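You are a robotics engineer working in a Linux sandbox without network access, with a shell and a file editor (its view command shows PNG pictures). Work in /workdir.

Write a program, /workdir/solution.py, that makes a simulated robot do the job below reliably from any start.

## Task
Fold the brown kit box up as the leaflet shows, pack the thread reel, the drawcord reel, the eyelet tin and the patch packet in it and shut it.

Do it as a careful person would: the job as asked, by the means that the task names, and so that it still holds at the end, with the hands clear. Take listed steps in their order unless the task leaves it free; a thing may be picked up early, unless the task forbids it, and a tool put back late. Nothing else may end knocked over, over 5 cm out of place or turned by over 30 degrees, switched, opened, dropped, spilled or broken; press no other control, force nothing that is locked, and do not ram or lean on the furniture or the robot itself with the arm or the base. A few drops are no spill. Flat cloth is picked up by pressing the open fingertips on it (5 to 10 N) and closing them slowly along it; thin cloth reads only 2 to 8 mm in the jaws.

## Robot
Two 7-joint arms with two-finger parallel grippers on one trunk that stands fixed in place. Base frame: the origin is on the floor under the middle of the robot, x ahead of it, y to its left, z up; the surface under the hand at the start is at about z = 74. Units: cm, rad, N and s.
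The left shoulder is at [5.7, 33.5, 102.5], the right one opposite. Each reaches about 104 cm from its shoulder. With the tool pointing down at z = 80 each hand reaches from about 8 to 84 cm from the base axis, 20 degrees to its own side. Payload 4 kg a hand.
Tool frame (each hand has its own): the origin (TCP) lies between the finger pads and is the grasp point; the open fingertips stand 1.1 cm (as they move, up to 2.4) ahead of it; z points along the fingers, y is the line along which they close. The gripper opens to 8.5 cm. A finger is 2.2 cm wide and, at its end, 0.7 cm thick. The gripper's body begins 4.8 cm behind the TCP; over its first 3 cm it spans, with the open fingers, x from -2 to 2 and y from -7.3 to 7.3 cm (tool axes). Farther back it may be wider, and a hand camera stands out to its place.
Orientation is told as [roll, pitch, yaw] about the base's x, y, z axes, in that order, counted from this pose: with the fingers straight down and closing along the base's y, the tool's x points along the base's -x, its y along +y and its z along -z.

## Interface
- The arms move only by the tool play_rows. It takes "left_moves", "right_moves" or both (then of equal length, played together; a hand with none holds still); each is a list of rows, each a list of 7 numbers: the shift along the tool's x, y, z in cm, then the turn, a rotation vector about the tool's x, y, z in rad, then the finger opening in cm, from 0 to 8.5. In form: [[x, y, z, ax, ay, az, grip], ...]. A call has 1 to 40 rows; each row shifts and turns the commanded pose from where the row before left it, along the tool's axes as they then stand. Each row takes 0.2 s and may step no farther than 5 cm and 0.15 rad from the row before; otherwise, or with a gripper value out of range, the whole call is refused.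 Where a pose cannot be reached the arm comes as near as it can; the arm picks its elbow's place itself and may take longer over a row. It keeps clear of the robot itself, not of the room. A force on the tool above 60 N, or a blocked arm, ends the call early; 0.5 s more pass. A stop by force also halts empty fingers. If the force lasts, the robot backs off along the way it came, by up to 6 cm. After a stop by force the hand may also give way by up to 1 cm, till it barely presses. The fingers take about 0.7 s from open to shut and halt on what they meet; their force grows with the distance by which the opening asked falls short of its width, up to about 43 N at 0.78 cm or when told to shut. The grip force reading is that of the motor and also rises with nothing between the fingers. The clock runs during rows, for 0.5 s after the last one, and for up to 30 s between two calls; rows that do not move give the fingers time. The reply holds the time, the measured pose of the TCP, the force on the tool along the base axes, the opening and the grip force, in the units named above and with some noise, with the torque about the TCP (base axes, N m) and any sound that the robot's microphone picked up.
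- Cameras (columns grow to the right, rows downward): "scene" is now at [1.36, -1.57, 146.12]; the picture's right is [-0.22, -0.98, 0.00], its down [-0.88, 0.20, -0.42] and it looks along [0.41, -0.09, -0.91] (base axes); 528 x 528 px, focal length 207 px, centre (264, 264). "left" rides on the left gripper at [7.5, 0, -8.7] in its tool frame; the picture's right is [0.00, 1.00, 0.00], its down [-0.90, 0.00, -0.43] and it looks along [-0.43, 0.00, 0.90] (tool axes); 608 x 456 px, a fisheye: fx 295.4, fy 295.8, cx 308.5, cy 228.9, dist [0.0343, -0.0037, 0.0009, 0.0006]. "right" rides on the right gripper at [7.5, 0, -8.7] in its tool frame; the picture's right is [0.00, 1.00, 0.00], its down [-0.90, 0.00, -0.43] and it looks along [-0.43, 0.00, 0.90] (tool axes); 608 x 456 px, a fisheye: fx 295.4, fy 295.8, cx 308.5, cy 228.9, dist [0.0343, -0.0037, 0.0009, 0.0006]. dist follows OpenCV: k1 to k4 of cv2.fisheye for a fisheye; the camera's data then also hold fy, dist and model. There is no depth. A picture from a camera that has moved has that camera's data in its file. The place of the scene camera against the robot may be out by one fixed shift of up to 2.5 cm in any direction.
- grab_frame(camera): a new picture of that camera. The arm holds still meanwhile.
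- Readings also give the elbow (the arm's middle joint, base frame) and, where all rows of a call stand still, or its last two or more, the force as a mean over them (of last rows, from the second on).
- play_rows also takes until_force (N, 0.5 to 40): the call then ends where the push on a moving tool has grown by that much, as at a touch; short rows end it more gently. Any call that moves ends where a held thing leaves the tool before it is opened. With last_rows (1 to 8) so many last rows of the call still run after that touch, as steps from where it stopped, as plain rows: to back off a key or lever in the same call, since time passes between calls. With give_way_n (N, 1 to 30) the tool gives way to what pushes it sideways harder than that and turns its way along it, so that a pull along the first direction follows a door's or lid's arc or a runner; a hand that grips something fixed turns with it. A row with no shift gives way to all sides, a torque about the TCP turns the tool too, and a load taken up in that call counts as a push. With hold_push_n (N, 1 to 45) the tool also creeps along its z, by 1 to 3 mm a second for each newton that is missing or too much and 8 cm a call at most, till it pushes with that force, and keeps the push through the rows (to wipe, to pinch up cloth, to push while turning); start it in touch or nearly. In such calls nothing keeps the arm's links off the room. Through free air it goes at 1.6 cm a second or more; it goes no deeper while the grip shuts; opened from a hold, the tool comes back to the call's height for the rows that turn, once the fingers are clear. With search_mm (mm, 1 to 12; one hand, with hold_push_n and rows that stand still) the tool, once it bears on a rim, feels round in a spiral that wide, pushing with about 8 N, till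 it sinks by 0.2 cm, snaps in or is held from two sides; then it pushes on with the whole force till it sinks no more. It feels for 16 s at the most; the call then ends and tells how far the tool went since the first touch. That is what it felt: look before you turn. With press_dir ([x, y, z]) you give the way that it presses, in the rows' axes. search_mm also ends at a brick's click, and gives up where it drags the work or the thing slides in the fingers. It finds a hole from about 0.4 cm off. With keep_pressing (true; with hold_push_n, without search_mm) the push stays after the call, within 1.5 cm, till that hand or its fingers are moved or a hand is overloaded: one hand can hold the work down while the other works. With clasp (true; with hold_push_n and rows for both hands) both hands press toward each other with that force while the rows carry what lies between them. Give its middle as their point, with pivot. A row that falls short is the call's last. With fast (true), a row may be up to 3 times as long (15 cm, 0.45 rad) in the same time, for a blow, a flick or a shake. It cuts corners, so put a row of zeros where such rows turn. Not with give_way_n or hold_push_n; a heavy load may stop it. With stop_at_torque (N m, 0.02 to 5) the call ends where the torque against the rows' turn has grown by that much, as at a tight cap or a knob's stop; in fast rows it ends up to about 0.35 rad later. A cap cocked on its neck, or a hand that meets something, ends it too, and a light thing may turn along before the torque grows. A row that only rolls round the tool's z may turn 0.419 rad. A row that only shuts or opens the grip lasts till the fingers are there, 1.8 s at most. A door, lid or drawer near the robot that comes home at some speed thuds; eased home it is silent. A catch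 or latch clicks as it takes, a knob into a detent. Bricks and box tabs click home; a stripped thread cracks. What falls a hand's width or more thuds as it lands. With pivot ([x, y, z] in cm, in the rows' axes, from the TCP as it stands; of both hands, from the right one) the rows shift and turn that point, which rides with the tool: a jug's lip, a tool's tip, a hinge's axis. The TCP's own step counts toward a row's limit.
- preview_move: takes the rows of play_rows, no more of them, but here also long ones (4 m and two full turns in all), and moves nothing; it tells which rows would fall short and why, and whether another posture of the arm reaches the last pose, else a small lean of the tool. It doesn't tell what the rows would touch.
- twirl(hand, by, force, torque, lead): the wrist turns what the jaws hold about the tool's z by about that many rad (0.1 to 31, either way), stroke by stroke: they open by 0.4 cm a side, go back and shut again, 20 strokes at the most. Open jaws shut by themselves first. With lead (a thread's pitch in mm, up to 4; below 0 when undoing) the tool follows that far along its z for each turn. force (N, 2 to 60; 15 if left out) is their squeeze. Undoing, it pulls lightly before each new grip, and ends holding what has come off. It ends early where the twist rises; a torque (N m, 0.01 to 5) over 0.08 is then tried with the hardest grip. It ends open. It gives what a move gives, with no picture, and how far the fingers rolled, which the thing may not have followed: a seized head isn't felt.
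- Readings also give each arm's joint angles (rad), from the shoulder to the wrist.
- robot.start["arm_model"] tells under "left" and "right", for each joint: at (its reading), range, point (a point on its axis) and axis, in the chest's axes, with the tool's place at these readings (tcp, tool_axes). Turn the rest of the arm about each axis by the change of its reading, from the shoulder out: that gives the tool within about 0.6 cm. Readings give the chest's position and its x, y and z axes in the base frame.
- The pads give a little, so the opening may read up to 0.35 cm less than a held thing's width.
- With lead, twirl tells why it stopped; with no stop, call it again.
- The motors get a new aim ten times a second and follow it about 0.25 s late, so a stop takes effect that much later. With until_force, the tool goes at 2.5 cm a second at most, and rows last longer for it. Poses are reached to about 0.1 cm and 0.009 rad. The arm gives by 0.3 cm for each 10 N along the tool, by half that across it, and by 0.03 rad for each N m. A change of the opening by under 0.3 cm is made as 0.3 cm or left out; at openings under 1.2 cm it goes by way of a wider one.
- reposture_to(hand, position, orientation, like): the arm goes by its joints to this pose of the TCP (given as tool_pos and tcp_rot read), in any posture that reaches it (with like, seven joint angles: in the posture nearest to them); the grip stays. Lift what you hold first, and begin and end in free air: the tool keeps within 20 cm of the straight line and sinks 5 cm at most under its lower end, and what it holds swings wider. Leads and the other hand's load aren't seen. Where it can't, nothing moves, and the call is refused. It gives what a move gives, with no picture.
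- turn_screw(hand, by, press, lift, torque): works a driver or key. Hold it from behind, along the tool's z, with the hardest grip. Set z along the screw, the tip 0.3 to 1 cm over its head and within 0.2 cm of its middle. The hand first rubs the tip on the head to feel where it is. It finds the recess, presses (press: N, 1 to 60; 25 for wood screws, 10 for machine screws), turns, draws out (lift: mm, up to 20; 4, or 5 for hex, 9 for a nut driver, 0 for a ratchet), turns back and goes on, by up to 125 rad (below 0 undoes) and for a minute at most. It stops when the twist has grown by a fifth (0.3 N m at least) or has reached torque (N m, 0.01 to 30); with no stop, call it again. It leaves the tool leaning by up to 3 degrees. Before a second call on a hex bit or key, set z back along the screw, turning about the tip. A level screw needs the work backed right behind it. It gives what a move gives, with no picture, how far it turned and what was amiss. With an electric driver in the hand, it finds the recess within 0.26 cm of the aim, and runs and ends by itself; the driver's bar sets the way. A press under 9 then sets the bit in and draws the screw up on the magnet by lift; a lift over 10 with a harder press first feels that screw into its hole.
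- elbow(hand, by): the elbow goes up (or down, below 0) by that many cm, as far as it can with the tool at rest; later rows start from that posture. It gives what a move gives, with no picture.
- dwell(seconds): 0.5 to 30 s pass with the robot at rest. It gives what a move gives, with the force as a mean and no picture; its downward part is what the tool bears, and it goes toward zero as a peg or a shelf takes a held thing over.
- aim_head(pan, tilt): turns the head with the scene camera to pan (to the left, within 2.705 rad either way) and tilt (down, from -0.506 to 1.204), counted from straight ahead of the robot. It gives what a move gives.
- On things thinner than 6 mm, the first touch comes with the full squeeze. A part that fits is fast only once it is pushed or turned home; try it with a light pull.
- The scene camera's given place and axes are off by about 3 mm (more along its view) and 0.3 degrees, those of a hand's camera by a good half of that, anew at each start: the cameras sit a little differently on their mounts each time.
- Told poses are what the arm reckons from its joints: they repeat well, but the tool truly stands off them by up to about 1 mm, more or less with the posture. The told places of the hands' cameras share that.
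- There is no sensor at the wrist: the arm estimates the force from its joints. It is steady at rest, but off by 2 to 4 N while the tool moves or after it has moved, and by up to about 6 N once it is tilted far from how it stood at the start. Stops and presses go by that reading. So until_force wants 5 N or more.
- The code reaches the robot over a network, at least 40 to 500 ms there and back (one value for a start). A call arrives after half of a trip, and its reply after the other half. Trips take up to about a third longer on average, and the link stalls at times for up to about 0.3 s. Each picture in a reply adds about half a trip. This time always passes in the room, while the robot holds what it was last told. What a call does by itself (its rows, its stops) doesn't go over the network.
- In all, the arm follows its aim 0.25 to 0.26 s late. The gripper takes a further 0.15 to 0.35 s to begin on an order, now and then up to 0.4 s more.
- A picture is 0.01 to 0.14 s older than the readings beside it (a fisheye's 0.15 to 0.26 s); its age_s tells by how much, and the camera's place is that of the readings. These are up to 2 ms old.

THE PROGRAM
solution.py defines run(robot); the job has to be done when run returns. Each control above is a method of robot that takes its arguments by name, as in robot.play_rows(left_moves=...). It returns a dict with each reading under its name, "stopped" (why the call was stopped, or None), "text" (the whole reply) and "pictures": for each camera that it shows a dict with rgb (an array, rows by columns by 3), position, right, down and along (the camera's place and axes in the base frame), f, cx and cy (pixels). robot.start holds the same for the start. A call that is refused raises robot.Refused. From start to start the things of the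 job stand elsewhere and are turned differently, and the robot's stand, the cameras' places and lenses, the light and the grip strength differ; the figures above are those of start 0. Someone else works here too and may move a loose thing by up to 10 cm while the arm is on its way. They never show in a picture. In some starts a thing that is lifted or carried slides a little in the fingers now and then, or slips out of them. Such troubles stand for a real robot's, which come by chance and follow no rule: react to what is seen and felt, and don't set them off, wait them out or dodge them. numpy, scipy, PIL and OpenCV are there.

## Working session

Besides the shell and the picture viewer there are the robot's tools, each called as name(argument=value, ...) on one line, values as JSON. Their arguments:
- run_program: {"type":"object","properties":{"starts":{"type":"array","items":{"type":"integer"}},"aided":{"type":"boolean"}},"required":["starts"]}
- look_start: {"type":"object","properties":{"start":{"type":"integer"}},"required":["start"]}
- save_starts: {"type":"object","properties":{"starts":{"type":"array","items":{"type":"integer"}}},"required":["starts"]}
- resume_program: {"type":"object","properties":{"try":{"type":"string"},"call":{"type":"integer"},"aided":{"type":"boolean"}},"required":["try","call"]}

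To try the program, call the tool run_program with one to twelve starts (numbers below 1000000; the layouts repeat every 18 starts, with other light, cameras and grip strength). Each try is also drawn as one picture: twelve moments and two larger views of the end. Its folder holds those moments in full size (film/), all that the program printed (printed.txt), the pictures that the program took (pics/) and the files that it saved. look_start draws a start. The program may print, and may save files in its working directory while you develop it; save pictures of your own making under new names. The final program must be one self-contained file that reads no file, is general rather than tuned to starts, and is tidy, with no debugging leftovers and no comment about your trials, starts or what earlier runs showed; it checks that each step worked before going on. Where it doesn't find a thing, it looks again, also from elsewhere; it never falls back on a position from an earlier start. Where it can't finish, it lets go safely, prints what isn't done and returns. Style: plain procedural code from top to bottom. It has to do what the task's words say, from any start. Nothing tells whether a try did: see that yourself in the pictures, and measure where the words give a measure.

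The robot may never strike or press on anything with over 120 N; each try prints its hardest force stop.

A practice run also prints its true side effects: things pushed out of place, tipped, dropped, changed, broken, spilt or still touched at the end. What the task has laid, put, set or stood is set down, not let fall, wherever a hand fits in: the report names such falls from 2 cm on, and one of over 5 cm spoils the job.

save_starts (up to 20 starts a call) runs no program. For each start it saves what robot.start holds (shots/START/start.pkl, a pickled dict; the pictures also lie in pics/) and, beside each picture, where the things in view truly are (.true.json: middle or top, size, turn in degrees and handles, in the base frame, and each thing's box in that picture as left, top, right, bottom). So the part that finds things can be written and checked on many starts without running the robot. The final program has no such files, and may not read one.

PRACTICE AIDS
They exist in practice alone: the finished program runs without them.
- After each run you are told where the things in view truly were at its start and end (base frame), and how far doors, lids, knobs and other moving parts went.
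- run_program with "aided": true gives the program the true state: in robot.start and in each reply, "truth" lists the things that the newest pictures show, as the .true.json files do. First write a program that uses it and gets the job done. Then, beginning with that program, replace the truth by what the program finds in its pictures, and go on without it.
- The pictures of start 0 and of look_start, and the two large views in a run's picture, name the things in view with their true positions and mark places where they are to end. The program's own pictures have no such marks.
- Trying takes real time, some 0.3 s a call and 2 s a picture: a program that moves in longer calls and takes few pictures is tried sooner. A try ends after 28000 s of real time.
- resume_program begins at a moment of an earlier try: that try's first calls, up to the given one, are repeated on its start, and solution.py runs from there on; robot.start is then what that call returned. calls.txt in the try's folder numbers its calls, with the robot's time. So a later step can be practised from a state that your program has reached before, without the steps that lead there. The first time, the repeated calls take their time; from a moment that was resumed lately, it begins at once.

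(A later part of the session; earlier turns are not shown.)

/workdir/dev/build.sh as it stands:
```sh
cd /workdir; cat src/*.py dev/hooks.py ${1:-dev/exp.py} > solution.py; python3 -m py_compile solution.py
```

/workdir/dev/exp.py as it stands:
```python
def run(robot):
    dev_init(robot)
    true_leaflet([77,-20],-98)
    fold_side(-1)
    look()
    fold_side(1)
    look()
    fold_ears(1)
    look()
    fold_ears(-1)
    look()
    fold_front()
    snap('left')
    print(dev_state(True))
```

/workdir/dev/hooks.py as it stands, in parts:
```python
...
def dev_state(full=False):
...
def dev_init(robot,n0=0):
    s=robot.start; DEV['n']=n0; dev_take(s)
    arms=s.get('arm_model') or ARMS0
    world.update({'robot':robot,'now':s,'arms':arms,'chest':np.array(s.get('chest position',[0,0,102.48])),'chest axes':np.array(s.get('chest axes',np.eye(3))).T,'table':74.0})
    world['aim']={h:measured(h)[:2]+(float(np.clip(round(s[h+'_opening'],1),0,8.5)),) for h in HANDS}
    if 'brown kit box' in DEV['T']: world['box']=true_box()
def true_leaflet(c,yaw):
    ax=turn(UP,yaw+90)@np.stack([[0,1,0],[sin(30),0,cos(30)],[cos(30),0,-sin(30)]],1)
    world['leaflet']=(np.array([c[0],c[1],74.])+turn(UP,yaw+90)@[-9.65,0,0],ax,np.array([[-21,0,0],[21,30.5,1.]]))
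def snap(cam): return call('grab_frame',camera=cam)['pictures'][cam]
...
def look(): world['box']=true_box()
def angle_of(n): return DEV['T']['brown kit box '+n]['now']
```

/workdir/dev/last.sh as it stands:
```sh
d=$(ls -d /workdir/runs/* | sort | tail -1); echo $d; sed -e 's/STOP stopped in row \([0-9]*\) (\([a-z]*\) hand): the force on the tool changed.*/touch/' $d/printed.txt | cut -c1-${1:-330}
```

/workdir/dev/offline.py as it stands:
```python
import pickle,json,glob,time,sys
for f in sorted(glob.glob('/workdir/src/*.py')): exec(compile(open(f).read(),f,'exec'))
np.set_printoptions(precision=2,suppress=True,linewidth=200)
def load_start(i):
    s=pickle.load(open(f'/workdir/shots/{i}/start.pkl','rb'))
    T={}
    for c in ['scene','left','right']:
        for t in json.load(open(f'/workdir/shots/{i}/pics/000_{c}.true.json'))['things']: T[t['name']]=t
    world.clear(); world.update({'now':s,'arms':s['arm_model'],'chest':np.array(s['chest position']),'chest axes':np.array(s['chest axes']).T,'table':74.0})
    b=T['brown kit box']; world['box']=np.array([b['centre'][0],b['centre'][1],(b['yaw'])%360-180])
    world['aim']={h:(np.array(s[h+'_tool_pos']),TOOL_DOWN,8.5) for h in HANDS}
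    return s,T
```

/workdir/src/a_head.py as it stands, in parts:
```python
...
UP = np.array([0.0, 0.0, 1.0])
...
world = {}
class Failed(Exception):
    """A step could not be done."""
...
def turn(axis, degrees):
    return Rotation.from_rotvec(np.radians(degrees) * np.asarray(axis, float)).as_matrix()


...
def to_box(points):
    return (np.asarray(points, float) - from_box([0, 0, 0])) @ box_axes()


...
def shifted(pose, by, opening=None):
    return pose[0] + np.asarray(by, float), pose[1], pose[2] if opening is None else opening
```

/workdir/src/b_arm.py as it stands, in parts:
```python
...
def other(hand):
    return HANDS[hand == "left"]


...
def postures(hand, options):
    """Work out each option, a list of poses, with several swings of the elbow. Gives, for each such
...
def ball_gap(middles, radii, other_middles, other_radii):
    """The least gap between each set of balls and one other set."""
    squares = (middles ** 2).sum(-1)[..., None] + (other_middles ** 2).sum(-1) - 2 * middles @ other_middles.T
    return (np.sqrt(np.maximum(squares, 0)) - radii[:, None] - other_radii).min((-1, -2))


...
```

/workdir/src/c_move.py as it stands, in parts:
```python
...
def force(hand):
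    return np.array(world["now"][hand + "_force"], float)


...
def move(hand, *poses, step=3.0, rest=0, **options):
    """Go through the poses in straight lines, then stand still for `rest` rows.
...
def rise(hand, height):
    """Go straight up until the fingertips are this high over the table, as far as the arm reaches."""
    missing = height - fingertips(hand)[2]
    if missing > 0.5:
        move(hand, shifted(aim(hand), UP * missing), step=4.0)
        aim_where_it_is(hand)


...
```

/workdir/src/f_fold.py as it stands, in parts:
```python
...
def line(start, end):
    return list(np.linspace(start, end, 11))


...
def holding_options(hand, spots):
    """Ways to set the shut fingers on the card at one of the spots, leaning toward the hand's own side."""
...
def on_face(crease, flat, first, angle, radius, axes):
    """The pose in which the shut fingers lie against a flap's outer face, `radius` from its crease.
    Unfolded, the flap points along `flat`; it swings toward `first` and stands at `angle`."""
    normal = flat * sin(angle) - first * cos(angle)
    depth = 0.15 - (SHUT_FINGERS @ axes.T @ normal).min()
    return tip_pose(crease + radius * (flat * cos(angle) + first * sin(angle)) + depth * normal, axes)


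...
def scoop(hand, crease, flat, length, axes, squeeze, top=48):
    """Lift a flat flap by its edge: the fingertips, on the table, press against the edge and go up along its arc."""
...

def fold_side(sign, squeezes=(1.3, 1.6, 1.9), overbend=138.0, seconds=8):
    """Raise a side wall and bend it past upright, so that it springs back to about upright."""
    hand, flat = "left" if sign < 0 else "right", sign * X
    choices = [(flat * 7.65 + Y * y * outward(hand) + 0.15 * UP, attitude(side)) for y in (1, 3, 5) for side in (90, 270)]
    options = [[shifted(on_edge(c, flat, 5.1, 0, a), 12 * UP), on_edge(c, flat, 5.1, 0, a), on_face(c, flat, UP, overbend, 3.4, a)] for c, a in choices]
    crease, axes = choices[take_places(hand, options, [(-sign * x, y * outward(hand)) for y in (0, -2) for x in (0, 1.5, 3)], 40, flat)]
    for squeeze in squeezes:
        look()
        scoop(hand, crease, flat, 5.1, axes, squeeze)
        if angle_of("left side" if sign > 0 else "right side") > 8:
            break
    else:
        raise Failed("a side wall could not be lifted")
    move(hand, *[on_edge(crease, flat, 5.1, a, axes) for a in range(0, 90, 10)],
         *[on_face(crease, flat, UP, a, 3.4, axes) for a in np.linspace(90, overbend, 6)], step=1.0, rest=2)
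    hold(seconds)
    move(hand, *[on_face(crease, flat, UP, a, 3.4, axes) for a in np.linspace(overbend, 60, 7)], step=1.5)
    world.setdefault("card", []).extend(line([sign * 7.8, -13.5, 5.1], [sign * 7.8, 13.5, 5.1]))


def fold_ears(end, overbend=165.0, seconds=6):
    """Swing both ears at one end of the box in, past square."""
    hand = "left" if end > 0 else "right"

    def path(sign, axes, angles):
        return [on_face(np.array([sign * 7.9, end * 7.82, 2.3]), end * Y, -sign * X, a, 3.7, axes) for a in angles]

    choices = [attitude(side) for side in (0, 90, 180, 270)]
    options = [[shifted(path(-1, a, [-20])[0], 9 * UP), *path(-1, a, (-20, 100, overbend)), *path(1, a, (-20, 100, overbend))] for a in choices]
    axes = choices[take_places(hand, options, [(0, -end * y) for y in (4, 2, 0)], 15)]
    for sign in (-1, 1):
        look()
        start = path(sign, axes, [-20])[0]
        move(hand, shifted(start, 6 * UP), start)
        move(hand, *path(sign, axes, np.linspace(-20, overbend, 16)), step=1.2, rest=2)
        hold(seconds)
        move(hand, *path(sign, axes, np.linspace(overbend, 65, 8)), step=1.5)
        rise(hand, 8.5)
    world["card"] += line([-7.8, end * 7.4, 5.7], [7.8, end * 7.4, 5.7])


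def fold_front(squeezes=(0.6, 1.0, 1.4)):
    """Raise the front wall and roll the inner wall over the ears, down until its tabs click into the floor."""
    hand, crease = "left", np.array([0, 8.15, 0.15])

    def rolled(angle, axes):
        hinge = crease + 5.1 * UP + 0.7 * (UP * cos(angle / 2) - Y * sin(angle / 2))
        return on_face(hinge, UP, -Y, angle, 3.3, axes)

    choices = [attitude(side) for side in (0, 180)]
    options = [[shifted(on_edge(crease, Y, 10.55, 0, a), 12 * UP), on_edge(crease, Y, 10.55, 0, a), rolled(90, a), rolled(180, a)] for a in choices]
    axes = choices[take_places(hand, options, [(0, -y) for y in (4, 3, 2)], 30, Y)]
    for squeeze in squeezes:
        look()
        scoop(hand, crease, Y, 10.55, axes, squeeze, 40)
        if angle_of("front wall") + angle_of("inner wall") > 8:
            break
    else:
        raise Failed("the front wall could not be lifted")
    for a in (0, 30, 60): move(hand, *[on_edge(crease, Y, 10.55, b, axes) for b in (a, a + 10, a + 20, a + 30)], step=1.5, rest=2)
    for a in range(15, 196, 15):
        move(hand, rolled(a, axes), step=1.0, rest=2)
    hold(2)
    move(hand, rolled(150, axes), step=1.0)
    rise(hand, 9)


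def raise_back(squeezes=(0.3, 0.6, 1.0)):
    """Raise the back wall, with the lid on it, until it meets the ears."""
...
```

```bash
cd /workdir && cat > dev/t3.py <<'EOF'
exec(open('/workdir/dev/offline.py').read())
exec(open('/workdir/dev/hooks.py').read())
s,T=load_start(2); true_leaflet([77,-20],-98)
world['card']=line([-7.8,-13.5,5.1],[-7.8,13.5,5.1])+line([7.8,-13.5,5.1],[7.8,13.5,5.1])+line([-7.8,7.4,5.7],[7.8,7.4,5.7])+line([-7.8,-7.4,5.7],[7.8,-7.4,5.7])
class Stop(Exception): pass
def take_places(hand, options, spots, newtons, brace=(0,0,0)):
    holds=holding_options(other(hand), spots); t=time.time()
    W=postures(hand,options); H=postures(other(hand),holds)
    print(W[4])
    for j in range(0,len(H[0]),3):
        h=holds[H[0][j]][1]
        g=ball_gap(W[2],W[3],H[2][j],H[3]); i=np.argmax(g)
        d=np.linalg.norm(W[2][i][:,None]-H[2][j][None],axis=-1)-W[3][:,None]-H[3]
        a,b=np.unravel_index(d.argmin(),d.shape); n=len(W[3])//len(options[0])
        print(to_box(h[0]+2.43*h[1][:,2]),-h[1][:,2],h[1][:,0],round(H[4][j],1),g,divmod(int(a),n),divmod(int(b),n))
    raise Stop
for f in (fold_front,):
    try: f()
    except Stop: pass
EOF
python3 dev/t3.py
```

```text
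[8.41 7.85 2.65 8.41 7.85 0.96]
[ 0.  -4.   1.3] [-0.01 -0.26  0.97] [0.03 0.97 0.26] 6.6 [-3.18 -3.18 -3.17 -3.18 -3.18 -3.17] (2, 13) (1, 4)
[ 0.  -4.   1.3] [-0.01 -0.26  0.97] [-0.03 -0.97 -0.26] 6.6 [-1.87 -1.86 -1.87 -1.87 -1.86 -1.87] (2, 18) (1, 3)
[ 0.  -3.   1.3] [-0.01 -0.26  0.97] [0.03 0.97 0.26] 6.6 [-3.94 -3.93 -3.94 -3.94 -3.93 -3.94] (2, 2) (0, 4)
[ 0.  -3.   1.3] [-0.01 -0.26  0.97] [-0.03 -0.97 -0.26] 6.6 [-2.87 -2.86 -2.87 -2.87 -2.86 -2.87] (2, 18) (1, 3)
[ 0.  -2.   1.3] [-0.01 -0.42  0.91] [0.03 0.91 0.42] 6.6 [-3.18 -3.19 -3.18 -3.18 -3.19 -3.18] (2, 13) (1, 4)
[ 0.  -2.   1.3] [-0.01 -0.42  0.91] [-0.03 -0.91 -0.42] 6.6 [-1.58 -1.57 -1.58 -1.58 -1.57 -1.58] (2, 18) (1, 3)
[ 0.  -2.   1.3] [-0.01 -0.26  0.97] [0.03 0.97 0.26] 6.6 [-4.94 -4.93 -4.94 -4.94 -4.93 -4.94] (2, 2) (0, 4)
[ 0.  -2.   1.3] [-0.01 -0.26  0.97] [-0.03 -0.97 -0.26] 6.6 [-3.85 -3.85 -3.85 -3.85 -3.85 -3.85] (2, 18) (1, 3)
```

```bash
cd /workdir && python3 - <<'EOF'
s=open('src/f_fold.py').read()
s=s.replace("return on_face(hinge, UP, -Y, angle, 3.3, axes)","return on_face(hinge, UP, -Y, angle, 3.3, turn(X, -np.interp(angle, [0, 60, 120, 175], [0, 20, 20, 0])) @ axes)")
s=s.replace("rolled(90, a), rolled(180, a)]","rolled(100, a), rolled(150, a), rolled(180, a)]")
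open('src/f_fold.py','w').write(s)
EOF
python3 dev/t3.py; sh dev/build.sh
```

```text
[ 9.    8.76  3.18  5.4   8.76 -0.8 ]
[ 0.  -4.   1.3] [-0.01 -0.26  0.97] [0.03 0.97 0.26] 6.6 [-2.29 -2.29 -2.28 -2.29 -2.29 -2.28] (2, 18) (1, 4)
[ 0.  -4.   1.3] [-0.01 -0.26  0.97] [-0.03 -0.97 -0.26] 6.6 [0.42 0.42 0.42 0.42 0.42 0.42] (3, 18) (1, 3)
[ 0.  -3.   1.3] [-0.01 -0.26  0.97] [0.03 0.97 0.26] 6.6 [-3.25 -3.25 -3.25 -3.25 -3.25 -3.25] (2, 13) (1, 4)
[ 0.  -3.   1.3] [-0.01 -0.26  0.97] [-0.03 -0.97 -0.26] 6.6 [-0.5 -0.5 -0.5 -0.5 -0.5 -0.5] (3, 18) (1, 3)
[ 0.  -2.   1.3] [-0.01 -0.42  0.91] [0.03 0.91 0.42] 6.6 [-1.86 -1.85 -1.85 -1.86 -1.85 -1.85] (2, 18) (1, 4)
[ 0.  -2.   1.3] [-0.01 -0.42  0.91] [-0.03 -0.91 -0.42] 6.6 [0.52 0.52 0.52 0.52 0.52 0.52] (3, 18) (0, 14)
[ 0.  -2.   1.3] [-0.01 -0.26  0.97] [0.03 0.97 0.26] 6.6 [-4. -4. -4. -4. -4. -4.] (2, 13) (1, 4)
[ 0.  -2.   1.3] [-0.01 -0.26  0.97] [-0.03 -0.97 -0.26] 6.6 [-1.38 -1.38 -1.38 -1.38 -1.38 -1.38] (3, 18) (1, 3)
```

run_program(starts=[2], aided=true)

```text
start 2: the program crashed; ended at 323 s after 112 calls; force stops 0; side effects: kit box is still touched; kit box inner is still touched; picture: runs/016_start2/film.png
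truly, at the start (base frame, cm): brown kit box middle [44.1, -22.2, 74.1], turned 178.0 degrees; thread reel middle [36.9, 2.9, 75.6], turned 80.0 degrees; brown kit box inside top [44.1, -22.3, 74.3], turned 178.0 degrees; drawcord reel middle [48.8, 15.1, 75.2], turned 59.0 degrees; eyelet tin middle [37.3, 10.6, 75.0], turned -76.0 degrees; patch packet middle [49.5, 2.9, 75.1], turned -96.0 degrees; red long-sleeved top middle [69.1, 29.3, 76.4], its own corners (two of the hem, then the upper outer ends) [[70.4, 38.9, 74.5], [77.9, 20.7, 74.3], [71.6, 25.0, 74.8], [63.6, 28.7, 74.3]], the middle of its top edge [75.7, 31.7, 74.1], 20% lying open; brown kit box left side middle [54.3, -22.4, 74.1], turned to -0.0 degrees (shut 90.0, open 0.0); brown kit box left front ear middle [54.6, -11.7, 74.1], turned to -0.0 degrees (shut 90.0, open 0.0); brown kit box front wall middle [44.4, -11.4, 74.1], turned to -0.0 degrees (shut 90.0, open 0.0); brown kit box inner wall middle [44.6, -5.7, 74.1], turned to 0.0 degrees (shut 90.0, open 0.0); brown kit box wall top middle [44.5, -8.6, 74.1], turned to -0.0 degrees (shut 90.0, open 0.0); brown kit box left back ear middle [54.0, -33.1, 74.1], turned to 0.0 degrees (shut 90.0, open 0.0); brown kit box back wall middle [43.8, -32.9, 74.1], turned to -0.0 degrees (shut 90.0, open 0.0); brown kit box right side middle [33.9, -21.9, 74.1], turned to -0.0 degrees (shut 90.0, open 0.0); brown kit box right front ear middle [34.2, -11.2, 74.1], turned to -0.0 degrees (shut 90.0, open 0.0)
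truly, at the end (base frame, cm): brown kit box middle [44.9, -22.8, 74.1], turned 178.0 degrees; thread reel middle [36.9, 2.9, 75.6], turned 80.0 degrees; brown kit box inside top [44.9, -23.0, 74.3], turned 178.0 degrees; drawcord reel middle [48.8, 15.1, 75.2], turned 59.0 degrees; eyelet tin middle [37.3, 10.6, 75.0], turned -76.0 degrees; patch packet middle [49.5, 2.9, 75.1], turned -96.0 degrees; brown kit box inner wall middle [45.1, -18.2, 79.8], turned to 19.0 degrees (shut 90.0, open 0.0); brown kit box wall top middle [45.1, -15.4, 79.4], turned to 59.3 degrees (shut 90.0, open 0.0); brown kit box front wall middle [45.2, -14.9, 76.7], turned to 94.8 degrees (shut 90.0, open 0.0); brown kit box right back ear middle [39.4, -30.4, 77.2], turned to 92.4 degrees (shut 90.0, open 0.0); brown kit box left back ear middle [50.0, -30.7, 77.2], turned to 91.5 degrees (shut 90.0, open 0.0); brown kit box right front ear middle [39.3, -16.6, 77.1], turned to 126.0 degrees (shut 90.0, open 0.0); brown kit box left front ear middle [50.9, -16.9, 77.1], turned to 125.7 degrees (shut 90.0, open 0.0); brown kit box back wall middle [44.6, -33.6, 74.1], turned to 0.0 degrees (shut 90.0, open 0.0); brown kit box right side middle [36.8, -22.6, 76.7], turned to 79.7 degrees (shut 90.0, open 0.0); brown kit box left side middle [53.0, -23.1, 76.7], turned to 79.8 degrees (shut 90.0, open 0.0)
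truly, parts that move: brown kit box left side turns from 90 (shut) to 0 (open) degrees: -0 at the start, -0 to 133.7 on the way, 79.8 at the end; brown kit box left front ear turns from 90 (shut) to 0 (open) degrees: -0 at the start, -0 to 155.8 on the way, 125.7 at the end; brown kit box front wall turns from 90 (shut) to 0 (open) degrees: -0 at the start, -0 to 96.8 on the way, 94.8 at the end; brown kit box inner wall turns from 90 (shut) to 0 (open) degrees: 0 at the start, -0.3 to 20.7 on the way, 19 at the end; brown kit box wall top turns from 90 (shut) to 0 (open) degrees: -0 at the start, -0.6 to 59.3 on the way, 59.3 at the end; brown kit box left back ear turns from 90 (shut) to 0 (open) degrees: 0 at the start, 0 to 155.7 on the way, 91.5 at the end; brown kit box back wall turns from 90 (shut) to 0 (open) degrees: -0 at the start, -0 to -0 on the way, 0 at the end; brown kit box right side turns from 90 (shut) to 0 (open) degrees: -0 at the start, -0 to 132.2 on the way, 79.7 at the end
1  -2.    0. ]
#94 scoop:427<fold_front l[ 0.35 18.09  2.3 ] F[1. 8. 4.] w0.0 WT=30 IW=14
#95 scoop:427<fold_front l[ 0.24 17.07  4.33] F[1. 3. 3.] w0.0 FW=14 IW=12
#96 scoop:427<fold_front l[ 0.08 15.76  6.27] F[1. 1. 1.] w0.0 FW=29 WT=28 IW=10
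#97 scoop:428<fold_front l[ 0.06 20.27  6.76] F[-1. -0.  3.] w0.0 FW=8 WT=12 IW=0
#98 fold_front:496 l[ 0.08 18.7   2.77] F[-0.  1.  3.] w0.0 FW=13 WT=16 IW=3
#99 fold_front:496 l[ 0.08 14.8   6.75] F[0. 1. 2.] w0.0 FW=30 WT=35 IW=12
#100 fold_front:496 l[-0.    9.49  8.05] F[-1. -1.  4.] w0.0 FW=65 WT=38 IW=10
#101 fold_front:498 l[0.06 8.23 9.32] F[-3.  2.  2.] w0.0 FW=76 WT=28 IW=6
#102 fold_front:498 l[0.05 6.98 9.05] F[ 1. -0.  2.] w0.0 FW=84
#103 fold_front:498 l[0.04 5.86 8.5 ] F[-1.  1.  3.] w0.0 Rfe=98 Lfe=98 FW=91
#104 fold_front:498 l[0.09 5.1  7.69] F[ 0. -0.  6.] w0.0 Rfe=107 Lfe=107 FW=95 WT=34 IW=8
#105 fold_front:498 l[0.09 4.42 6.99] F[-1.  1.  7.] w0.0 Rs=73 Rfe=114 Lfe=114 FW=96 WT=43 IW=12
#106 fold_front:498 l[0.06 4.14 6.53] F[ 1. -1.  9.] w0.0 Rs=74 Ls=75 Rfe=120 Lfe=120 WT=51 IW=13
#107 fold_front:498 l[0.08 4.04 6.28] F[-2.  3. 19.] w0.0 Rs=76 Ls=76 Rfe=124 Lfe=123 FW=97 WT=53 IW=14
#108 fold_front:498 l[0.09 4.   6.17] F[-4.  5. 27.] w0.0 Rs=77 Ls=77 Rfe=126 Lfe=125 WT=56 box=[ 44.9 -22.8  74.1  -2.    0. ]
#109 fold_front:498 l[0.08 3.99 6.03] F[-7.  6. 35.] w0.0 Rs=77 Ls=78 Rfe=127 Lfe=126 WT=56 IW=17
#110 fold_front:498 l[0.1  4.   5.94] F[-7.  4. 40.] w0.0 Rs=78 Ls=78 Rfe=128 Lfe=128 WT=57 IW=18
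#111 fold_front:498 l[0.11 4.03 5.84] F[-7. -1. 46.] w0.0 Rs=79 Ls=79 Rfe=129 Lfe=129 FW=96 IW=21
#112 fold_front:498 l[0.11 4.11 5.91] F[-1.  1.  8.] w0.0 Rfe=126 Lfe=126 FW=95 WT=59 IW=19 STOP stopped in row 3 (left hand): the arm was blocked; the commanded pose is now the measured one
Traceback (most recent call last):
  File "solution.py", line 600, in run
    fold_front()
    ~~~~~~~~~~^^
  File "solution.py", line 498, in fold_front
    move(hand, rolled(a, axes), step=1.0, rest=2)
    ~~~~^^^^^^^^^^^^^^^^^^^^^^^^^^^^^^^^^^^^^^^^^
  File "solution.py", line 276, in move
    raise Failed(f"the {hand} hand was stopped: {reply['stopped']}")
<run_path>.Failed: the left hand was stopped: stopped in row 3 (left hand): the arm was blocked; the commanded pose is now the measured one
```

```bash
cd /workdir; sh dev/last.sh 170 | grep -v -e travel -e rise -e set_open | awk '/fold_front/{f=1} f||/Rs=|Ls=|e=/'
```

```text
#10 scoop:427<fold_side l[-13.01   4.97   0.86] F[-12.  -0.  -0.] w0.0 Rs=10
#11 scoop:427<fold_side l[-12.56   4.97   2.16] F[-15.  -1.   4.] w0.0 Rs=26
#12 scoop:427<fold_side l[-11.67   4.97   3.42] F[-11.   0.   6.] w0.0 Rs=43
#13 scoop:428<fold_side l[-14.25   5.01   3.74] F[-1. -2.  0.] w0.0 Rs=18
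#14 fold_side:450 l[-5.75  5.    2.88] F[-3. -0.  3.] w0.0 Rs=132
#16 fold_side:453 l[-11.61   5.03   1.73] F[-2. -1.  2.] w0.0 Rs=78
#27 scoop:425<fold_side r[13.19 -5.07  0.25] F[18.  1.  0.] w0.0 Ls=3
#28 scoop:427<fold_side r[12.93 -5.07  1.48] F[16. -0.  0.] w0.0 Ls=18
#29 scoop:427<fold_side r[12.36 -5.11  2.73] F[15. -1.  3.] w0.0 Ls=33
#30 scoop:427<fold_side r[11.5  -5.08  3.74] F[11. -1.  7.] w0.0 Ls=48
#31 scoop:428<fold_side r[14.27 -5.04  3.71] F[-0. -0.  0.] w0.0 Ls=21
#32 fold_side:450 r[ 5.71 -5.02  2.95] F[ 4. -0.  2.] w0.0 Ls=133
#34 fold_side:453 r[11.69 -5.04  1.71] F[-1. -1.  0.] w0.0 Ls=79
#44 fold_ears:471 l[-5.41  4.68  2.35] F[ 1. -1.  2.] w0.0 Rs=72 Rfe=156
#46 fold_ears:473 l[-5.28 10.96  2.37] F[ 1. -1.  1.] w0.0 Rfe=92
#49 fold_ears:471 l[5.35 4.65 2.24] F[-0. -1.  1.] w0.0 Ls=72 Lfe=156
#51 fold_ears:473 l[ 5.19 10.95  2.28] F[-0. -4.  2.] w0.0 Lfe=92
#60 fold_ears:471 r[-5.42 -4.6   2.37] F[ 1. -1.  1.] w0.0 Rbe=156
#62 fold_ears:473 r[ -5.27 -10.93   2.31] F[1. 0. 0.] w0.0 Rbe=93
#65 fold_ears:471 r[ 5.35 -4.61  2.28] F[-1. -1.  0.] w0.0 Ls=73 Lbe=156
#67 fold_ears:473 r[  5.22 -10.98   2.31] F[ 0.  0. -0.] w0.0 Lbe=92
#74 take_places:398<fold_front r[-0.01 -1.97  1.37] F[-1.  0. -0.] w0.0
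#75 press_down:353<take_places r[-0.02 -1.95  0.66] F[-6. -0. 29.] w0.0
#77 scoop:422<fold_front l[-0.08 20.05  0.57] F[ 0. -1.  1.] w0.0
#78 scoop:423<fold_front l[-0.   20.06 -0.05] F[-1. -3.  1.] w0.0 touch
#79 scoop:425<fold_front l[ 0.05 19.33 -0.05] F[-1.  8.  6.] w0.0
#80 scoop:427<fold_front l[ 0.07 18.96  2.17] F[-1.  8.  4.] w0.0 FW=4 WT=8 IW=8
#81 scoop:427<fold_front l[ 0.07 18.03  4.45] F[1. 3. 2.] w0.0 FW=13 WT=14 IW=13
#82 scoop:427<fold_front l[ 0.01 16.4   6.47] F[-1. -1.  0.] w0.0 FW=1 WT=-1 IW=-0
#83 scoop:428<fold_front l[-0.04 20.33  6.77] F[-0. -2.  2.] w0.0
#84 scoop:422<fold_front l[-0.02 20.08  0.6 ] F[-1. -2.  3.] w0.0
#85 scoop:423<fold_front l[ 0.   20.12 -0.04] F[-1. -2.  2.] w0.0 box=[ 44.6 -22.2  74.1  -1.    0. ] touch
#86 scoop:425<fold_front l[ 0.13 19.31 -0.05] F[-3. 17.  8.] w0.0 box=[ 44.7 -22.2  74.1  -2.    0. ]
#87 scoop:427<fold_front l[ 0.14 18.73  2.12] F[ 0. 10.  3.] w0.0 FW=3 WT=10 IW=10 box=[ 44.7 -22.4  74.1  -2.    0. ]
#88 scoop:427<fold_front l[ 0.16 17.63  4.45] F[1. 6. 2.] w0.0 FW=12 WT=18 IW=14 box=[ 44.7 -22.4  74.1  -1.    0. ]
#89 scoop:427<fold_front l[ 0.16 16.22  6.31] F[2. 3. 2.] w0.0 FW=22 WT=24
#90 scoop:428<fold_front l[ 0.03 20.23  6.76] F[-0. -2.  1.] w0.0 FW=4 WT=7 IW=-0
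#91 scoop:422<fold_front l[-0.01 20.06  0.54] F[-0. -2.  3.] w0.0
#92 scoop:423<fold_front l[-0.05 20.01 -0.03] F[ 0. -1.  3.] w0.0 touch
#93 scoop:425<fold_front l[ 0.34 19.4  -0.04] F[-4. 21. 10.] w0.0 FW=-0 WT=12 IW=4 box=[ 44.9 -23.   74.1  -2.    0. ]
#94 scoop:427<fold_front l[ 0.35 18.09  2.3 ] F[1. 8. 4.] w0.0 WT=30 IW=14
#95 scoop:427<fold_front l[ 0.24 17.07  4.33] F[1. 3. 3.] w0.0 FW=14 IW=12
#96 scoop:427<fold_front l[ 0.08 15.76  6.27] F[1. 1. 1.] w0.0 FW=29 WT=28 IW=10
#97 scoop:428<fold_front l[ 0.06 20.27  6.76] F[-1. -0.  3.] w0.0 FW=8 WT=12 IW=0
#98 fold_front:496 l[ 0.08 18.7   2.77] F[-0.  1.  3.] w0.0 FW=13 WT=16 IW=3
#99 fold_front:496 l[ 0.08 14.8   6.75] F[0. 1. 2.] w0.0 FW=30 WT=35 IW=12
#100 fold_front:496 l[-0.    9.49  8.05] F[-1. -1.  4.] w0.0 FW=65 WT=38 IW=10
#101 fold_front:498 l[0.06 8.23 9.32] F[-3.  2.  2.] w0.0 FW=76 WT=28 IW=6
#102 fold_front:498 l[0.05 6.98 9.05] F[ 1. -0.  2.] w0.0 FW=84
#103 fold_front:498 l[0.04 5.86 8.5 ] F[-1.  1.  3.] w0.0 Rfe=98 Lfe=98 FW=91
#104 fold_front:498 l[0.09 5.1  7.69] F[ 0. -0.  6.] w0.0 Rfe=107 Lfe=107 FW=95 WT=34 IW=8
#105 fold_front:498 l[0.09 4.42 6.99] F[-1.  1.  7.] w0.0 Rs=73 Rfe=114 Lfe=114 FW=96 WT=43 IW=12
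#106 fold_front:498 l[0.06 4.14 6.53] F[ 1. -1.  9.] w0.0 Rs=74 Ls=75 Rfe=120 Lfe=120 WT=51 IW=13
#107 fold_front:498 l[0.08 4.04 6.28] F[-2.  3. 19.] w0.0 Rs=76 Ls=76 Rfe=124 Lfe=123 FW=97 WT=53 IW=14
#108 fold_front:498 l[0.09 4.   6.17] F[-4.  5. 27.] w0.0 Rs=77 Ls=77 Rfe=126 Lfe=125 WT=56 box=[ 44.9 -22.8  74.1  -2.    0. ]
#109 fold_front:498 l[0.08 3.99 6.03] F[-7.  6. 35.] w0.0 Rs=77 Ls=78 Rfe=127 Lfe=126 WT=56 IW=17
#110 fold_front:498 l[0.1  4.   5.94] F[-7.  4. 40.] w0.0 Rs=78 Ls=78 Rfe=128 Lfe=128 WT=57 IW=18
#111 fold_front:498 l[0.11 4.03 5.84] F[-7. -1. 46.] w0.0 Rs=79 Ls=79 Rfe=129 Lfe=129 FW=96 IW=21
#112 fold_front:498 l[0.11 4.11 5.91] F[-1.  1.  8.] w0.0 Rfe=126 Lfe=126 FW=95 WT=59 IW=19 STOP stopped in row 3 (left hand): the arm was blocked; the commanded pose is 
Traceback (most recent call last):
  File "solution.py", line 600, in run
    fold_front()
    ~~~~~~~~~~^^
  File "solution.py", line 498, in fold_front
    move(hand, rolled(a, axes), step=1.0, rest=2)
    ~~~~^^^^^^^^^^^^^^^^^^^^^^^^^^^^^^^^^^^^^^^^^
  File "solution.py", line 276, in move
    raise Failed(f"the {hand} hand was stopped: {reply['stopped']}")
<run_path>.Failed: the left hand was stopped: stopped in row 3 (left hand): the arm was blocked; the commanded pose is now the measured one
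```

```bash
cd /workdir
python3 - <<'EOF'
s=open('src/f_fold.py').read()
s=s.replace("overbend=138.0, seconds=8","overbend=168.0, seconds=6")
s=s.replace("for a in np.linspace(90, overbend, 6)], step=1.0, rest=2)","for a in np.linspace(90, overbend, 9)], step=1.0, rest=2)")
s=s.replace("[-20]","[-45]").replace("(-20, 100","(-45, 100").replace("np.linspace(-20, overbend, 16)","np.linspace(-45, overbend, 16)")
s=s.replace("overbend=165.0, seconds=6","overbend=162.0, seconds=4")
s=s.replace('''        rise(hand, 8.5)
''','''        rise(hand, 8.5)
        if end < 0:
            print('before nudge', dev_state(True))
            nudge = [on_face(np.array([sign * 7.65, -5.5, 0.15]), sign * X, UP, a, 3.4, axes) for a in (60, 97)]
            move(hand, shifted(nudge[0], 6.5 * UP), nudge[0])
            move(hand, nudge[1], step=0.7, rest=2)
            move(hand, nudge[0], shifted(nudge[0], 6.5 * UP), step=2.0)
''')
s=s.replace("def fold_front(squeezes=(0.6, 1.0, 1.4))","def fold_front(squeezes=(1.3, 1.6, 1.9))")
s=s.replace("scoop(hand, crease, Y, 10.55, axes, squeeze, 40)","scoop(hand, crease + 5.2 * Y, Y, 5.35, axes, squeeze, 54)")
s=s.replace('''angle_of("front wall") + angle_of("inner wall") > 8''','''angle_of("front wall") + angle_of("wall top") + angle_of("inner wall") > 8''')
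s=s.replace("for y in (4, 3, 2)], 30, Y)]","for y in (4, 3, 2)], 40, Y)]")
s=s.replace("        move(hand, rolled(a, axes), step=1.0, rest=2)\n","        move(hand, rolled(a, axes), step=1.0, rest=2)\n        if np.linalg.norm(force(hand)) > 25: raise Failed('jam')\n")
open('src/f_fold.py','w').write(s)
EOF
cat > dev/exp.py <<'EOF'
def run(robot):
    dev_init(robot)
    true_leaflet([77,-20],-98)
    fold_side(-1)
    look()
    fold_side(1)
    look()
    fold_ears(1)
    look()
    fold_ears(-1)
    look()
    fold_front()
    snap('left')
    print(dev_state(True))
    look()
    raise_back()
    snap('right')
    print(dev_state(True))
EOF
sh dev/build.sh
```

```text
(no output)
```

run_program(starts=[2], aided=true)

```text
start 2: the program crashed; ended at 356 s after 136 calls; force stops 0; side effects: kit box is still touched; picture: runs/017_start2/film.png
truly, at the start (base frame, cm): brown kit box middle [44.1, -22.2, 74.1], turned 178.0 degrees; thread reel middle [36.9, 2.9, 75.6], turned 80.0 degrees; brown kit box inside top [44.1, -22.3, 74.3], turned 178.0 degrees; drawcord reel middle [48.8, 15.1, 75.2], turned 59.0 degrees; eyelet tin middle [37.3, 10.6, 75.0], turned -76.0 degrees; patch packet middle [49.5, 2.9, 75.1], turned -96.0 degrees; red long-sleeved top middle [69.1, 29.3, 76.4], its own corners (two of the hem, then the upper outer ends) [[70.4, 38.9, 74.5], [77.9, 20.7, 74.3], [71.6, 25.0, 74.8], [63.6, 28.7, 74.3]], the middle of its top edge [75.7, 31.7, 74.1], 20% lying open; brown kit box left side middle [54.3, -22.4, 74.1], turned to -0.0 degrees (shut 90.0, open 0.0); brown kit box left front ear middle [54.6, -11.7, 74.1], turned to -0.0 degrees (shut 90.0, open 0.0); brown kit box front wall middle [44.4, -11.4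, 74.1], turned to -0.0 degrees (shut 90.0, open 0.0); brown kit box inner wall middle [44.6, -5.7, 74.1], turned to 0.0 degrees (shut 90.0, open 0.0); brown kit box wall top middle [44.5, -8.6, 74.1], turned to -0.0 degrees (shut 90.0, open 0.0); brown kit box left back ear middle [54.0, -33.1, 74.1], turned to 0.0 degrees (shut 90.0, open 0.0); brown kit box back wall middle [43.8, -32.9, 74.1], turned to -0.0 degrees (shut 90.0, open 0.0); brown kit box right side middle [33.9, -21.9, 74.1], turned to -0.0 degrees (shut 90.0, open 0.0); brown kit box right front ear middle [34.2, -11.2, 74.1], turned to -0.0 degrees (shut 90.0, open 0.0)
truly, at the end (base frame, cm): brown kit box middle [45.2, -21.7, 74.1], turned 177.0 degrees; thread reel middle [36.9, 2.9, 75.6], turned 80.0 degrees; brown kit box inside top [45.1, -21.9, 74.3], turned 177.0 degrees; drawcord reel middle [48.8, 15.1, 75.2], turned 59.0 degrees; eyelet tin middle [37.3, 10.6, 75.0], turned -76.0 degrees; patch packet middle [49.5, 2.9, 75.1], turned -96.0 degrees; brown kit box right front ear middle [40.9, -13.7, 76.6], turned to 89.7 degrees (shut 90.0, open 0.0); brown kit box left front ear middle [50.2, -14.1, 76.7], turned to 89.2 degrees (shut 90.0, open 0.0); brown kit box front wall middle [45.7, -12.0, 76.1], turned to 51.1 degrees (shut 90.0, open 0.0); brown kit box inner wall middle [45.7, -12.0, 80.3], turned to 78.4 degrees (shut 90.0, open 0.0); brown kit box right side middle [37.6, -21.3, 76.7], turned to 91.8 degrees (shut 90.0, open 0.0); brown kit box left side middle [52.8, -22.1, 76.7], turned to 90.9 degrees (shut 90.0, open 0.0); brown kit box wall top middle [45.8, -10.2, 78.4], turned to 11.3 degrees (shut 90.0, open 0.0); brown kit box right back ear middle [40.0,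 -29.1, 76.6], turned to 92.9 degrees (shut 90.0, open 0.0); brown kit box left back ear middle [49.5, -29.7, 76.7], turned to 91.6 degrees (shut 90.0, open 0.0); brown kit box back wall middle [44.6, -32.4, 74.1], turned to -0.0 degrees (shut 90.0, open 0.0)
truly, parts that move: brown kit box left side turns from 90 (shut) to 0 (open) degrees: -0 at the start, -0 to 154.9 on the way, 90.9 at the end; brown kit box left front ear turns from 90 (shut) to 0 (open) degrees: -0 at the start, -58.5 to 163 on the way, 89.2 at the end; brown kit box front wall turns from 90 (shut) to 0 (open) degrees: -0 at the start, -0.1 to 90.7 on the way, 51.1 at the end; brown kit box inner wall turns from 90 (shut) to 0 (open) degrees: 0 at the start, 0 to 139.6 on the way, 78.4 at the end; brown kit box wall top turns from 90 (shut) to 0 (open) degrees: -0 at the start, -0 to 28.8 on the way, 11.3 at the end; brown kit box left back ear turns from 90 (shut) to 0 (open) degrees: 0 at the start, -58.5 to 158 on the way, 91.6 at the end; brown kit box back wall turns from 90 (shut) to 0 (open) degrees: -0 at the start, -0 to -0 on the way, -0 at the end; brown kit box right side turns from 90 (shut) to 0 (open) degrees: -0 at the start, -0 to 156.1 on the way, 91.8 at the end
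ise:291<park r[-0.23 -1.94 11.99] F[-1.  0. -1.] w0.0
#111 travel:331<park r[ -2.14 -17.5   31.56] F[-0.  1.  0.] w0.0 dq0.03
#112 travel:331<take_places l[ 0.05  2.06 12.04] F[-3. -1.  1.] w0.0 dq0.07
#113 take_places:398<raise_back l[-0.04  2.    1.4 ] F[-1. -1.  2.] w0.0
#114 press_down:353<take_places l[-0.04  2.14  0.66] F[-4. -1. 20.] w0.0
#115 travel:331<take_places r[ -0.04 -34.08  12.23] F[-0. -0.  2.] w0.0 dq0.03
#116 scoop:422<raise_back r[  0.01 -34.15   0.69] F[-0.  0. -1.] w0.0
#117 scoop:423<raise_back r[ -0.09 -34.21  -0.04] F[2. 1. 1.] w0.0 touch
#118 scoop:425<raise_back r[  0.1  -33.41  -0.02] F[ 2. -6.  2.] w0.0
#119 scoop:427<raise_back r[  0.06 -32.82   5.02] F[ 1. -6. -0.] w0.0 Fl=2
#120 scoop:427<raise_back r[  0.06 -31.11   9.92] F[ 0. -5.  1.] w0.0 Fl=4
#121 scoop:427<raise_back r[  0.02 -28.42  14.31] F[-1. -1. -1.] w0.0
#122 scoop:428<raise_back r[  0.04 -34.31  14.48] F[-1.  1.  0.] w0.0
#123 scoop:422<raise_back r[  0.05 -34.03   0.48] F[ 1. -1.  2.] w0.0 Fl=1
#124 scoop:423<raise_back r[  0.03 -34.08  -0.03] F[ 0. -0.  1.] w0.0 touch
#125 scoop:425<raise_back r[  0.02 -33.6    0.  ] F[  0. -15.   2.] w0.0 box=[ 45.  -22.2  74.1  -3.    0. ]
#126 scoop:427<raise_back r[  0.03 -32.67   5.07] F[ 0. -9.  1.] w0.0 Fl=3
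#127 scoop:427<raise_back r[  0.04 -30.82   9.82] F[-0. -3.  0.] w0.0
#128 scoop:427<raise_back r[  0.04 -28.15  14.19] F[-0. -1. -1.] w0.0 FW=51
#129 scoop:428<raise_back r[  0.04 -34.34  14.45] F[-0.  0.  0.] w0.0
#130 scoop:422<raise_back r[  0.04 -34.15   0.54] F[0. 1. 3.] w0.0 Fl=1
#131 scoop:423<raise_back r[  0.01 -34.08  -0.03] F[1. 0. 2.] w0.0 touch
#132 scoop:425<raise_back r[ -0.02 -33.54   0.05] F[  1. -18.   2.] w0.0 Fl=-4 box=[ 45.1 -21.7  74.1  -3.    0. ]
#133 scoop:427<raise_back r[ -0.01 -32.53   5.11] F[  0. -10.   2.] w0.0 Fl=0
#134 scoop:427<raise_back r[ -0.   -30.48   9.77] F[ 1. -5.  0.] w0.0 Fl=3
#135 scoop:427<raise_back r[  0.   -27.87  14.04] F[-1. -2. -0.] w0.0
#136 scoop:428<raise_back r[ -0.03 -34.32  14.39] F[ 1. -0.  1.] w0.0
Traceback (most recent call last):
  File "solution.py", line 611, in run
    raise_back()
    ~~~~~~~~~~^^
  File "solution.py", line 523, in raise_back
    raise Failed("the lid could not be lifted")
<run_path>.Failed: the lid could not be lifted
```

```bash
cd /workdir; sh dev/last.sh 170 | grep -v -e travel -e rise -e set_open | awk '/fold_front/{f=1} f||/Rs=|Ls=|e=/' | grep -v 'scoop.*fold_side'
```

```text
#14 fold_side:450 l[-5.02  4.82  2.02] F[-10.   4.  18.] w0.0 Rs=147 Rfe=-27 Rbe=-27
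#15 hold:433<fold_side dwell Rs=156 Rfe=-63 Rbe=-63
#16 fold_side:453 l[-11.72   4.94   1.69] F[-1. -2.  3.] w0.0 Rs=91 Rfe=-32 Rbe=-32
#32 fold_side:450 r[ 5.05 -4.98  2.17] F[ 5. -2. 18.] w0.0 Ls=146 Lfe=-25 Lbe=-25
#33 hold:433<fold_side dwell Ls=155 Lfe=-58 Lbe=-58
#34 fold_side:453 r[11.79 -4.86  1.74] F[ 0. -0.  2.] w0.0 Ls=90 Lfe=-28 Lbe=-28
#42 fold_ears:471 l[-5.23  4.81  2.29] F[-1. -2.  0.] w0.0 Rs=82 Rfe=164 box=[ 44.7 -22.4  74.1  -4.    0. ]
#44 fold_ears:473 l[-5.35 11.03  2.28] F[-0. -2.  2.] w0.0 Rfe=96
#47 fold_ears:471 l[5.36 4.75 2.33] F[-1. -2.  1.] w0.0 Ls=81 Lfe=163 box=[ 44.5 -22.5  74.1  -3.    0. ]
#48 hold:433<fold_ears dwell Lfe=162
#49 fold_ears:473 l[ 5.29 10.98  2.31] F[-0. -3.  1.] w0.0 Lfe=95
#58 fold_ears:471 r[-5.26 -4.77  2.36] F[ 2. -1.  1.] w0.0 Rs=83 Rbe=160
#60 fold_ears:473 r[ -5.31 -10.95   2.33] F[1. 1. 1.] w0.0 Rbe=93
before nudge  Rs=83 Ls=81 Rfe=96 Lfe=95 Rbe=93 FW=0 WT=1 IW=0 BW=0 Rw=0 box=[ 44.6 -22.5  74.1  -3.    0. ]
#63 fold_ears:479 r[-8.58 -5.54  3.59] F[-3. -2. -0.] w0.0 Rs=92 box=[ 44.7 -22.6  74.1  -2.    0. ]
#66 fold_ears:471 r[ 5.18 -4.78  2.15] F[-1. -1.  1.] w0.0 Ls=84 Lbe=158
#67 hold:433<fold_ears dwell Ls=83
#68 fold_ears:473 r[  5.28 -11.01   2.16] F[-1.  1.  1.] w0.0 Lbe=92
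before nudge  Rs=92 Ls=83 Rfe=96 Lfe=95 Rbe=93 Lbe=92 FW=0 WT=1 IW=0 BW=0 box=[ 44.7 -22.6  74.1  -2.    0. ]
#71 fold_ears:479 r[ 8.61 -5.5   3.77] F[ 3.  0. -1.] w0.0 Ls=92 box=[ 44.6 -22.6  74.1  -3.    0. ]
#72 fold_ears:480 r[11.59 -5.49  8.39] F[ 0. -1. -0.] w0.0 Ls=91
#78 take_places:398<fold_front r[-0.05 -2.07  1.27] F[-0.  1.  1.] w0.0
#79 press_down:353<take_places r[-0.05 -2.03  0.65] F[-7. -3. 40.] w0.0
#81 scoop:422<fold_front l[-0.11 20.02  0.7 ] F[-1. -2.  0.] w0.0
#82 scoop:423<fold_front l[-0.14 20.1  -0.03] F[ 0. -0.  2.] w0.0 touch
#83 scoop:425<fold_front l[ 0.12 19.26 -0.03] F[-2. 18. 10.] w0.0
#84 scoop:427<fold_front l[ 0.2  19.    1.19] F[-1. 17.  3.] w0.0 WT=7 IW=8
#85 scoop:427<fold_front l[ 0.22 18.24  2.8 ] F[-1. 14.  7.] w0.0 WT=14 IW=21
#86 scoop:427<fold_front l[ 0.23 16.83  4.18] F[-3. 10. 12.] w0.0 WT=9 IW=50
#87 scoop:428<fold_front l[ 0.1  20.2   4.29] F[-1. -4.  3.] w0.0 WT=-0 IW=22
#88 fold_front:502 l[ 0.12 18.59  2.85] F[-1.  1. -0.] w0.0 FW=5 WT=5 IW=34
#89 fold_front:502 l[ 0.09 14.73  6.73] F[1. 2. 1.] w0.0 FW=25 WT=12 IW=50
#90 fold_front:502 l[0.12 9.46 8.19] F[ 2. -1.  2.] w0.0 FW=57 IW=57 box=[ 44.8 -22.7  74.1  -3.    0. ]
#91 fold_front:504 l[0.17 8.23 9.45] F[-1. -1.  2.] w0.0 FW=69 WT=8 IW=45
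#92 fold_front:504 l[0.2  6.9  9.21] F[-1. -1.  3.] w0.0 FW=76 WT=8
#93 fold_front:504 l[0.26 5.83 8.59] F[-1. -1.  4.] w0.0 FW=81 WT=10 IW=51
#94 fold_front:504 l[0.11 5.   7.75] F[1. 0. 4.] w0.0 FW=86 WT=11 IW=55
#95 fold_front:504 l[0.19 4.41 7.03] F[-1. -1.  6.] w0.0 FW=89 WT=12 IW=62
#96 fold_front:504 l[0.16 4.16 6.28] F[-1.  0.  6.] w0.0 FW=90 IW=74
#97 fold_front:504 l[0.2  4.18 5.38] F[ 1. -1.  6.] w0.0 IW=90
#98 fold_front:504 l[0.21 4.2  4.75] F[ 0. -0.  7.] w0.0 IW=101
#99 fold_front:504 l[0.18 4.29 4.02] F[ 1. -1.  6.] w0.0 IW=114
#100 fold_front:504 l[0.19 4.56 3.38] F[-1. -3.  7.] w0.0 Rfe=92 Lfe=90 FW=86 WT=11 IW=124
#101 fold_front:504 l[0.19 4.92 2.62] F[-1. -4.  3.] w0.0 Rfe=90 FW=90 WT=10 IW=138
#102 fold_front:504 l[0.18 5.21 2.35] F[  1. -13.   4.] w0.0 FW=91 WT=14 IW=140
#103 fold_front:504 l[0.2  5.34 2.23] F[ -1. -11.  10.] w0.0 WT=20 IW=137
#104 hold:433<fold_front dwell WT=29 IW=134
#105 fold_front:507 l[0.1  4.61 3.21] F[-2. -3.  3.] w0.0 FW=86 WT=18 IW=120 box=[ 44.8 -22.6  74.1  -2.    0. ]
#107 snap:592 grab_frame [taken: ]
 Rs=92 Ls=91 Rfe=90 Lfe=89 Rbe=93 Lbe=92 FW=52 WT=11 IW=78 BW=0 box=[ 44.8 -22.6  74.1  -2.    0. ]
margin 1.8590167896043104 0 2
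#113 take_places:398<raise_back l[-0.04  2.    1.4 ] F[-1. -1.  2.] w0.0
#114 press_down:353<take_places l[-0.04  2.14  0.66] F[-4. -1. 20.] w0.0
#116 scoop:422<raise_back r[  0.01 -34.15   0.69] F[-0.  0. -1.] w0.0
#117 scoop:423<raise_back r[ -0.09 -34.21  -0.04] F[2. 1. 1.] w0.0 touch
#118 scoop:425<raise_back r[  0.1  -33.41  -0.02] F[ 2. -6.  2.] w0.0
#119 scoop:427<raise_back r[  0.06 -32.82   5.02] F[ 1. -6. -0.] w0.0 Fl=2
#120 scoop:427<raise_back r[  0.06 -31.11   9.92] F[ 0. -5.  1.] w0.0 Fl=4
#121 scoop:427<raise_back r[  0.02 -28.42  14.31] F[-1. -1. -1.] w0.0
#122 scoop:428<raise_back r[  0.04 -34.31  14.48] F[-1.  1.  0.] w0.0
#123 scoop:422<raise_back r[  0.05 -34.03   0.48] F[ 1. -1.  2.] w0.0 Fl=1
#124 scoop:423<raise_back r[  0.03 -34.08  -0.03] F[ 0. -0.  1.] w0.0 touch
#125 scoop:425<raise_back r[  0.02 -33.6    0.  ] F[  0. -15.   2.] w0.0 box=[ 45.  -22.2  74.1  -3.    0. ]
#126 scoop:427<raise_back r[  0.03 -32.67   5.07] F[ 0. -9.  1.] w0.0 Fl=3
#127 scoop:427<raise_back r[  0.04 -30.82   9.82] F[-0. -3.  0.] w0.0
#128 scoop:427<raise_back r[  0.04 -28.15  14.19] F[-0. -1. -1.] w0.0 FW=51
#129 scoop:428<raise_back r[  0.04 -34.34  14.45] F[-0.  0.  0.] w0.0
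#130 scoop:422<raise_back r[  0.04 -34.15   0.54] F[0. 1. 3.] w0.0 Fl=1
#131 scoop:423<raise_back r[  0.01 -34.08  -0.03] F[1. 0. 2.] w0.0 touch
#132 scoop:425<raise_back r[ -0.02 -33.54   0.05] F[  1. -18.   2.] w0.0 Fl=-4 box=[ 45.1 -21.7  74.1  -3.    0. ]
#133 scoop:427<raise_back r[ -0.01 -32.53   5.11] F[  0. -10.   2.] w0.0 Fl=0
#134 scoop:427<raise_back r[ -0.   -30.48   9.77] F[ 1. -5.  0.] w0.0 Fl=3
#135 scoop:427<raise_back r[  0.   -27.87  14.04] F[-1. -2. -0.] w0.0
#136 scoop:428<raise_back r[ -0.03 -34.32  14.39] F[ 1. -0.  1.] w0.0
Traceback (most recent call last):
  File "solution.py", line 611, in run
    raise_back()
    ~~~~~~~~~~^^
  File "solution.py", line 523, in raise_back
    raise Failed("the lid could not be lifted")
<run_path>.Failed: the lid could not be lifted
```

```bash
cd /workdir && ls runs/017_start2/film; sed -n '100,108p' runs/017_start2/calls.txt | cut -c1-200
```

```text
00_0s.png
01_31s.png
02_51s.png
03_77s.png
04_101s.png
05_123s.png
06_152s.png
07_182s.png
08_216s.png
09_260s.png
10_307s.png
11_356s.png
100 283.0 s play_rows
101 284.4 s play_rows
102 285.8 s play_rows
103 287.2 s play_rows
104 289.9 s dwell
105 291.2 s play_rows
106 293.2 s play_rows
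107 293.4 s grab_frame
108 295.4 s play_rows
```

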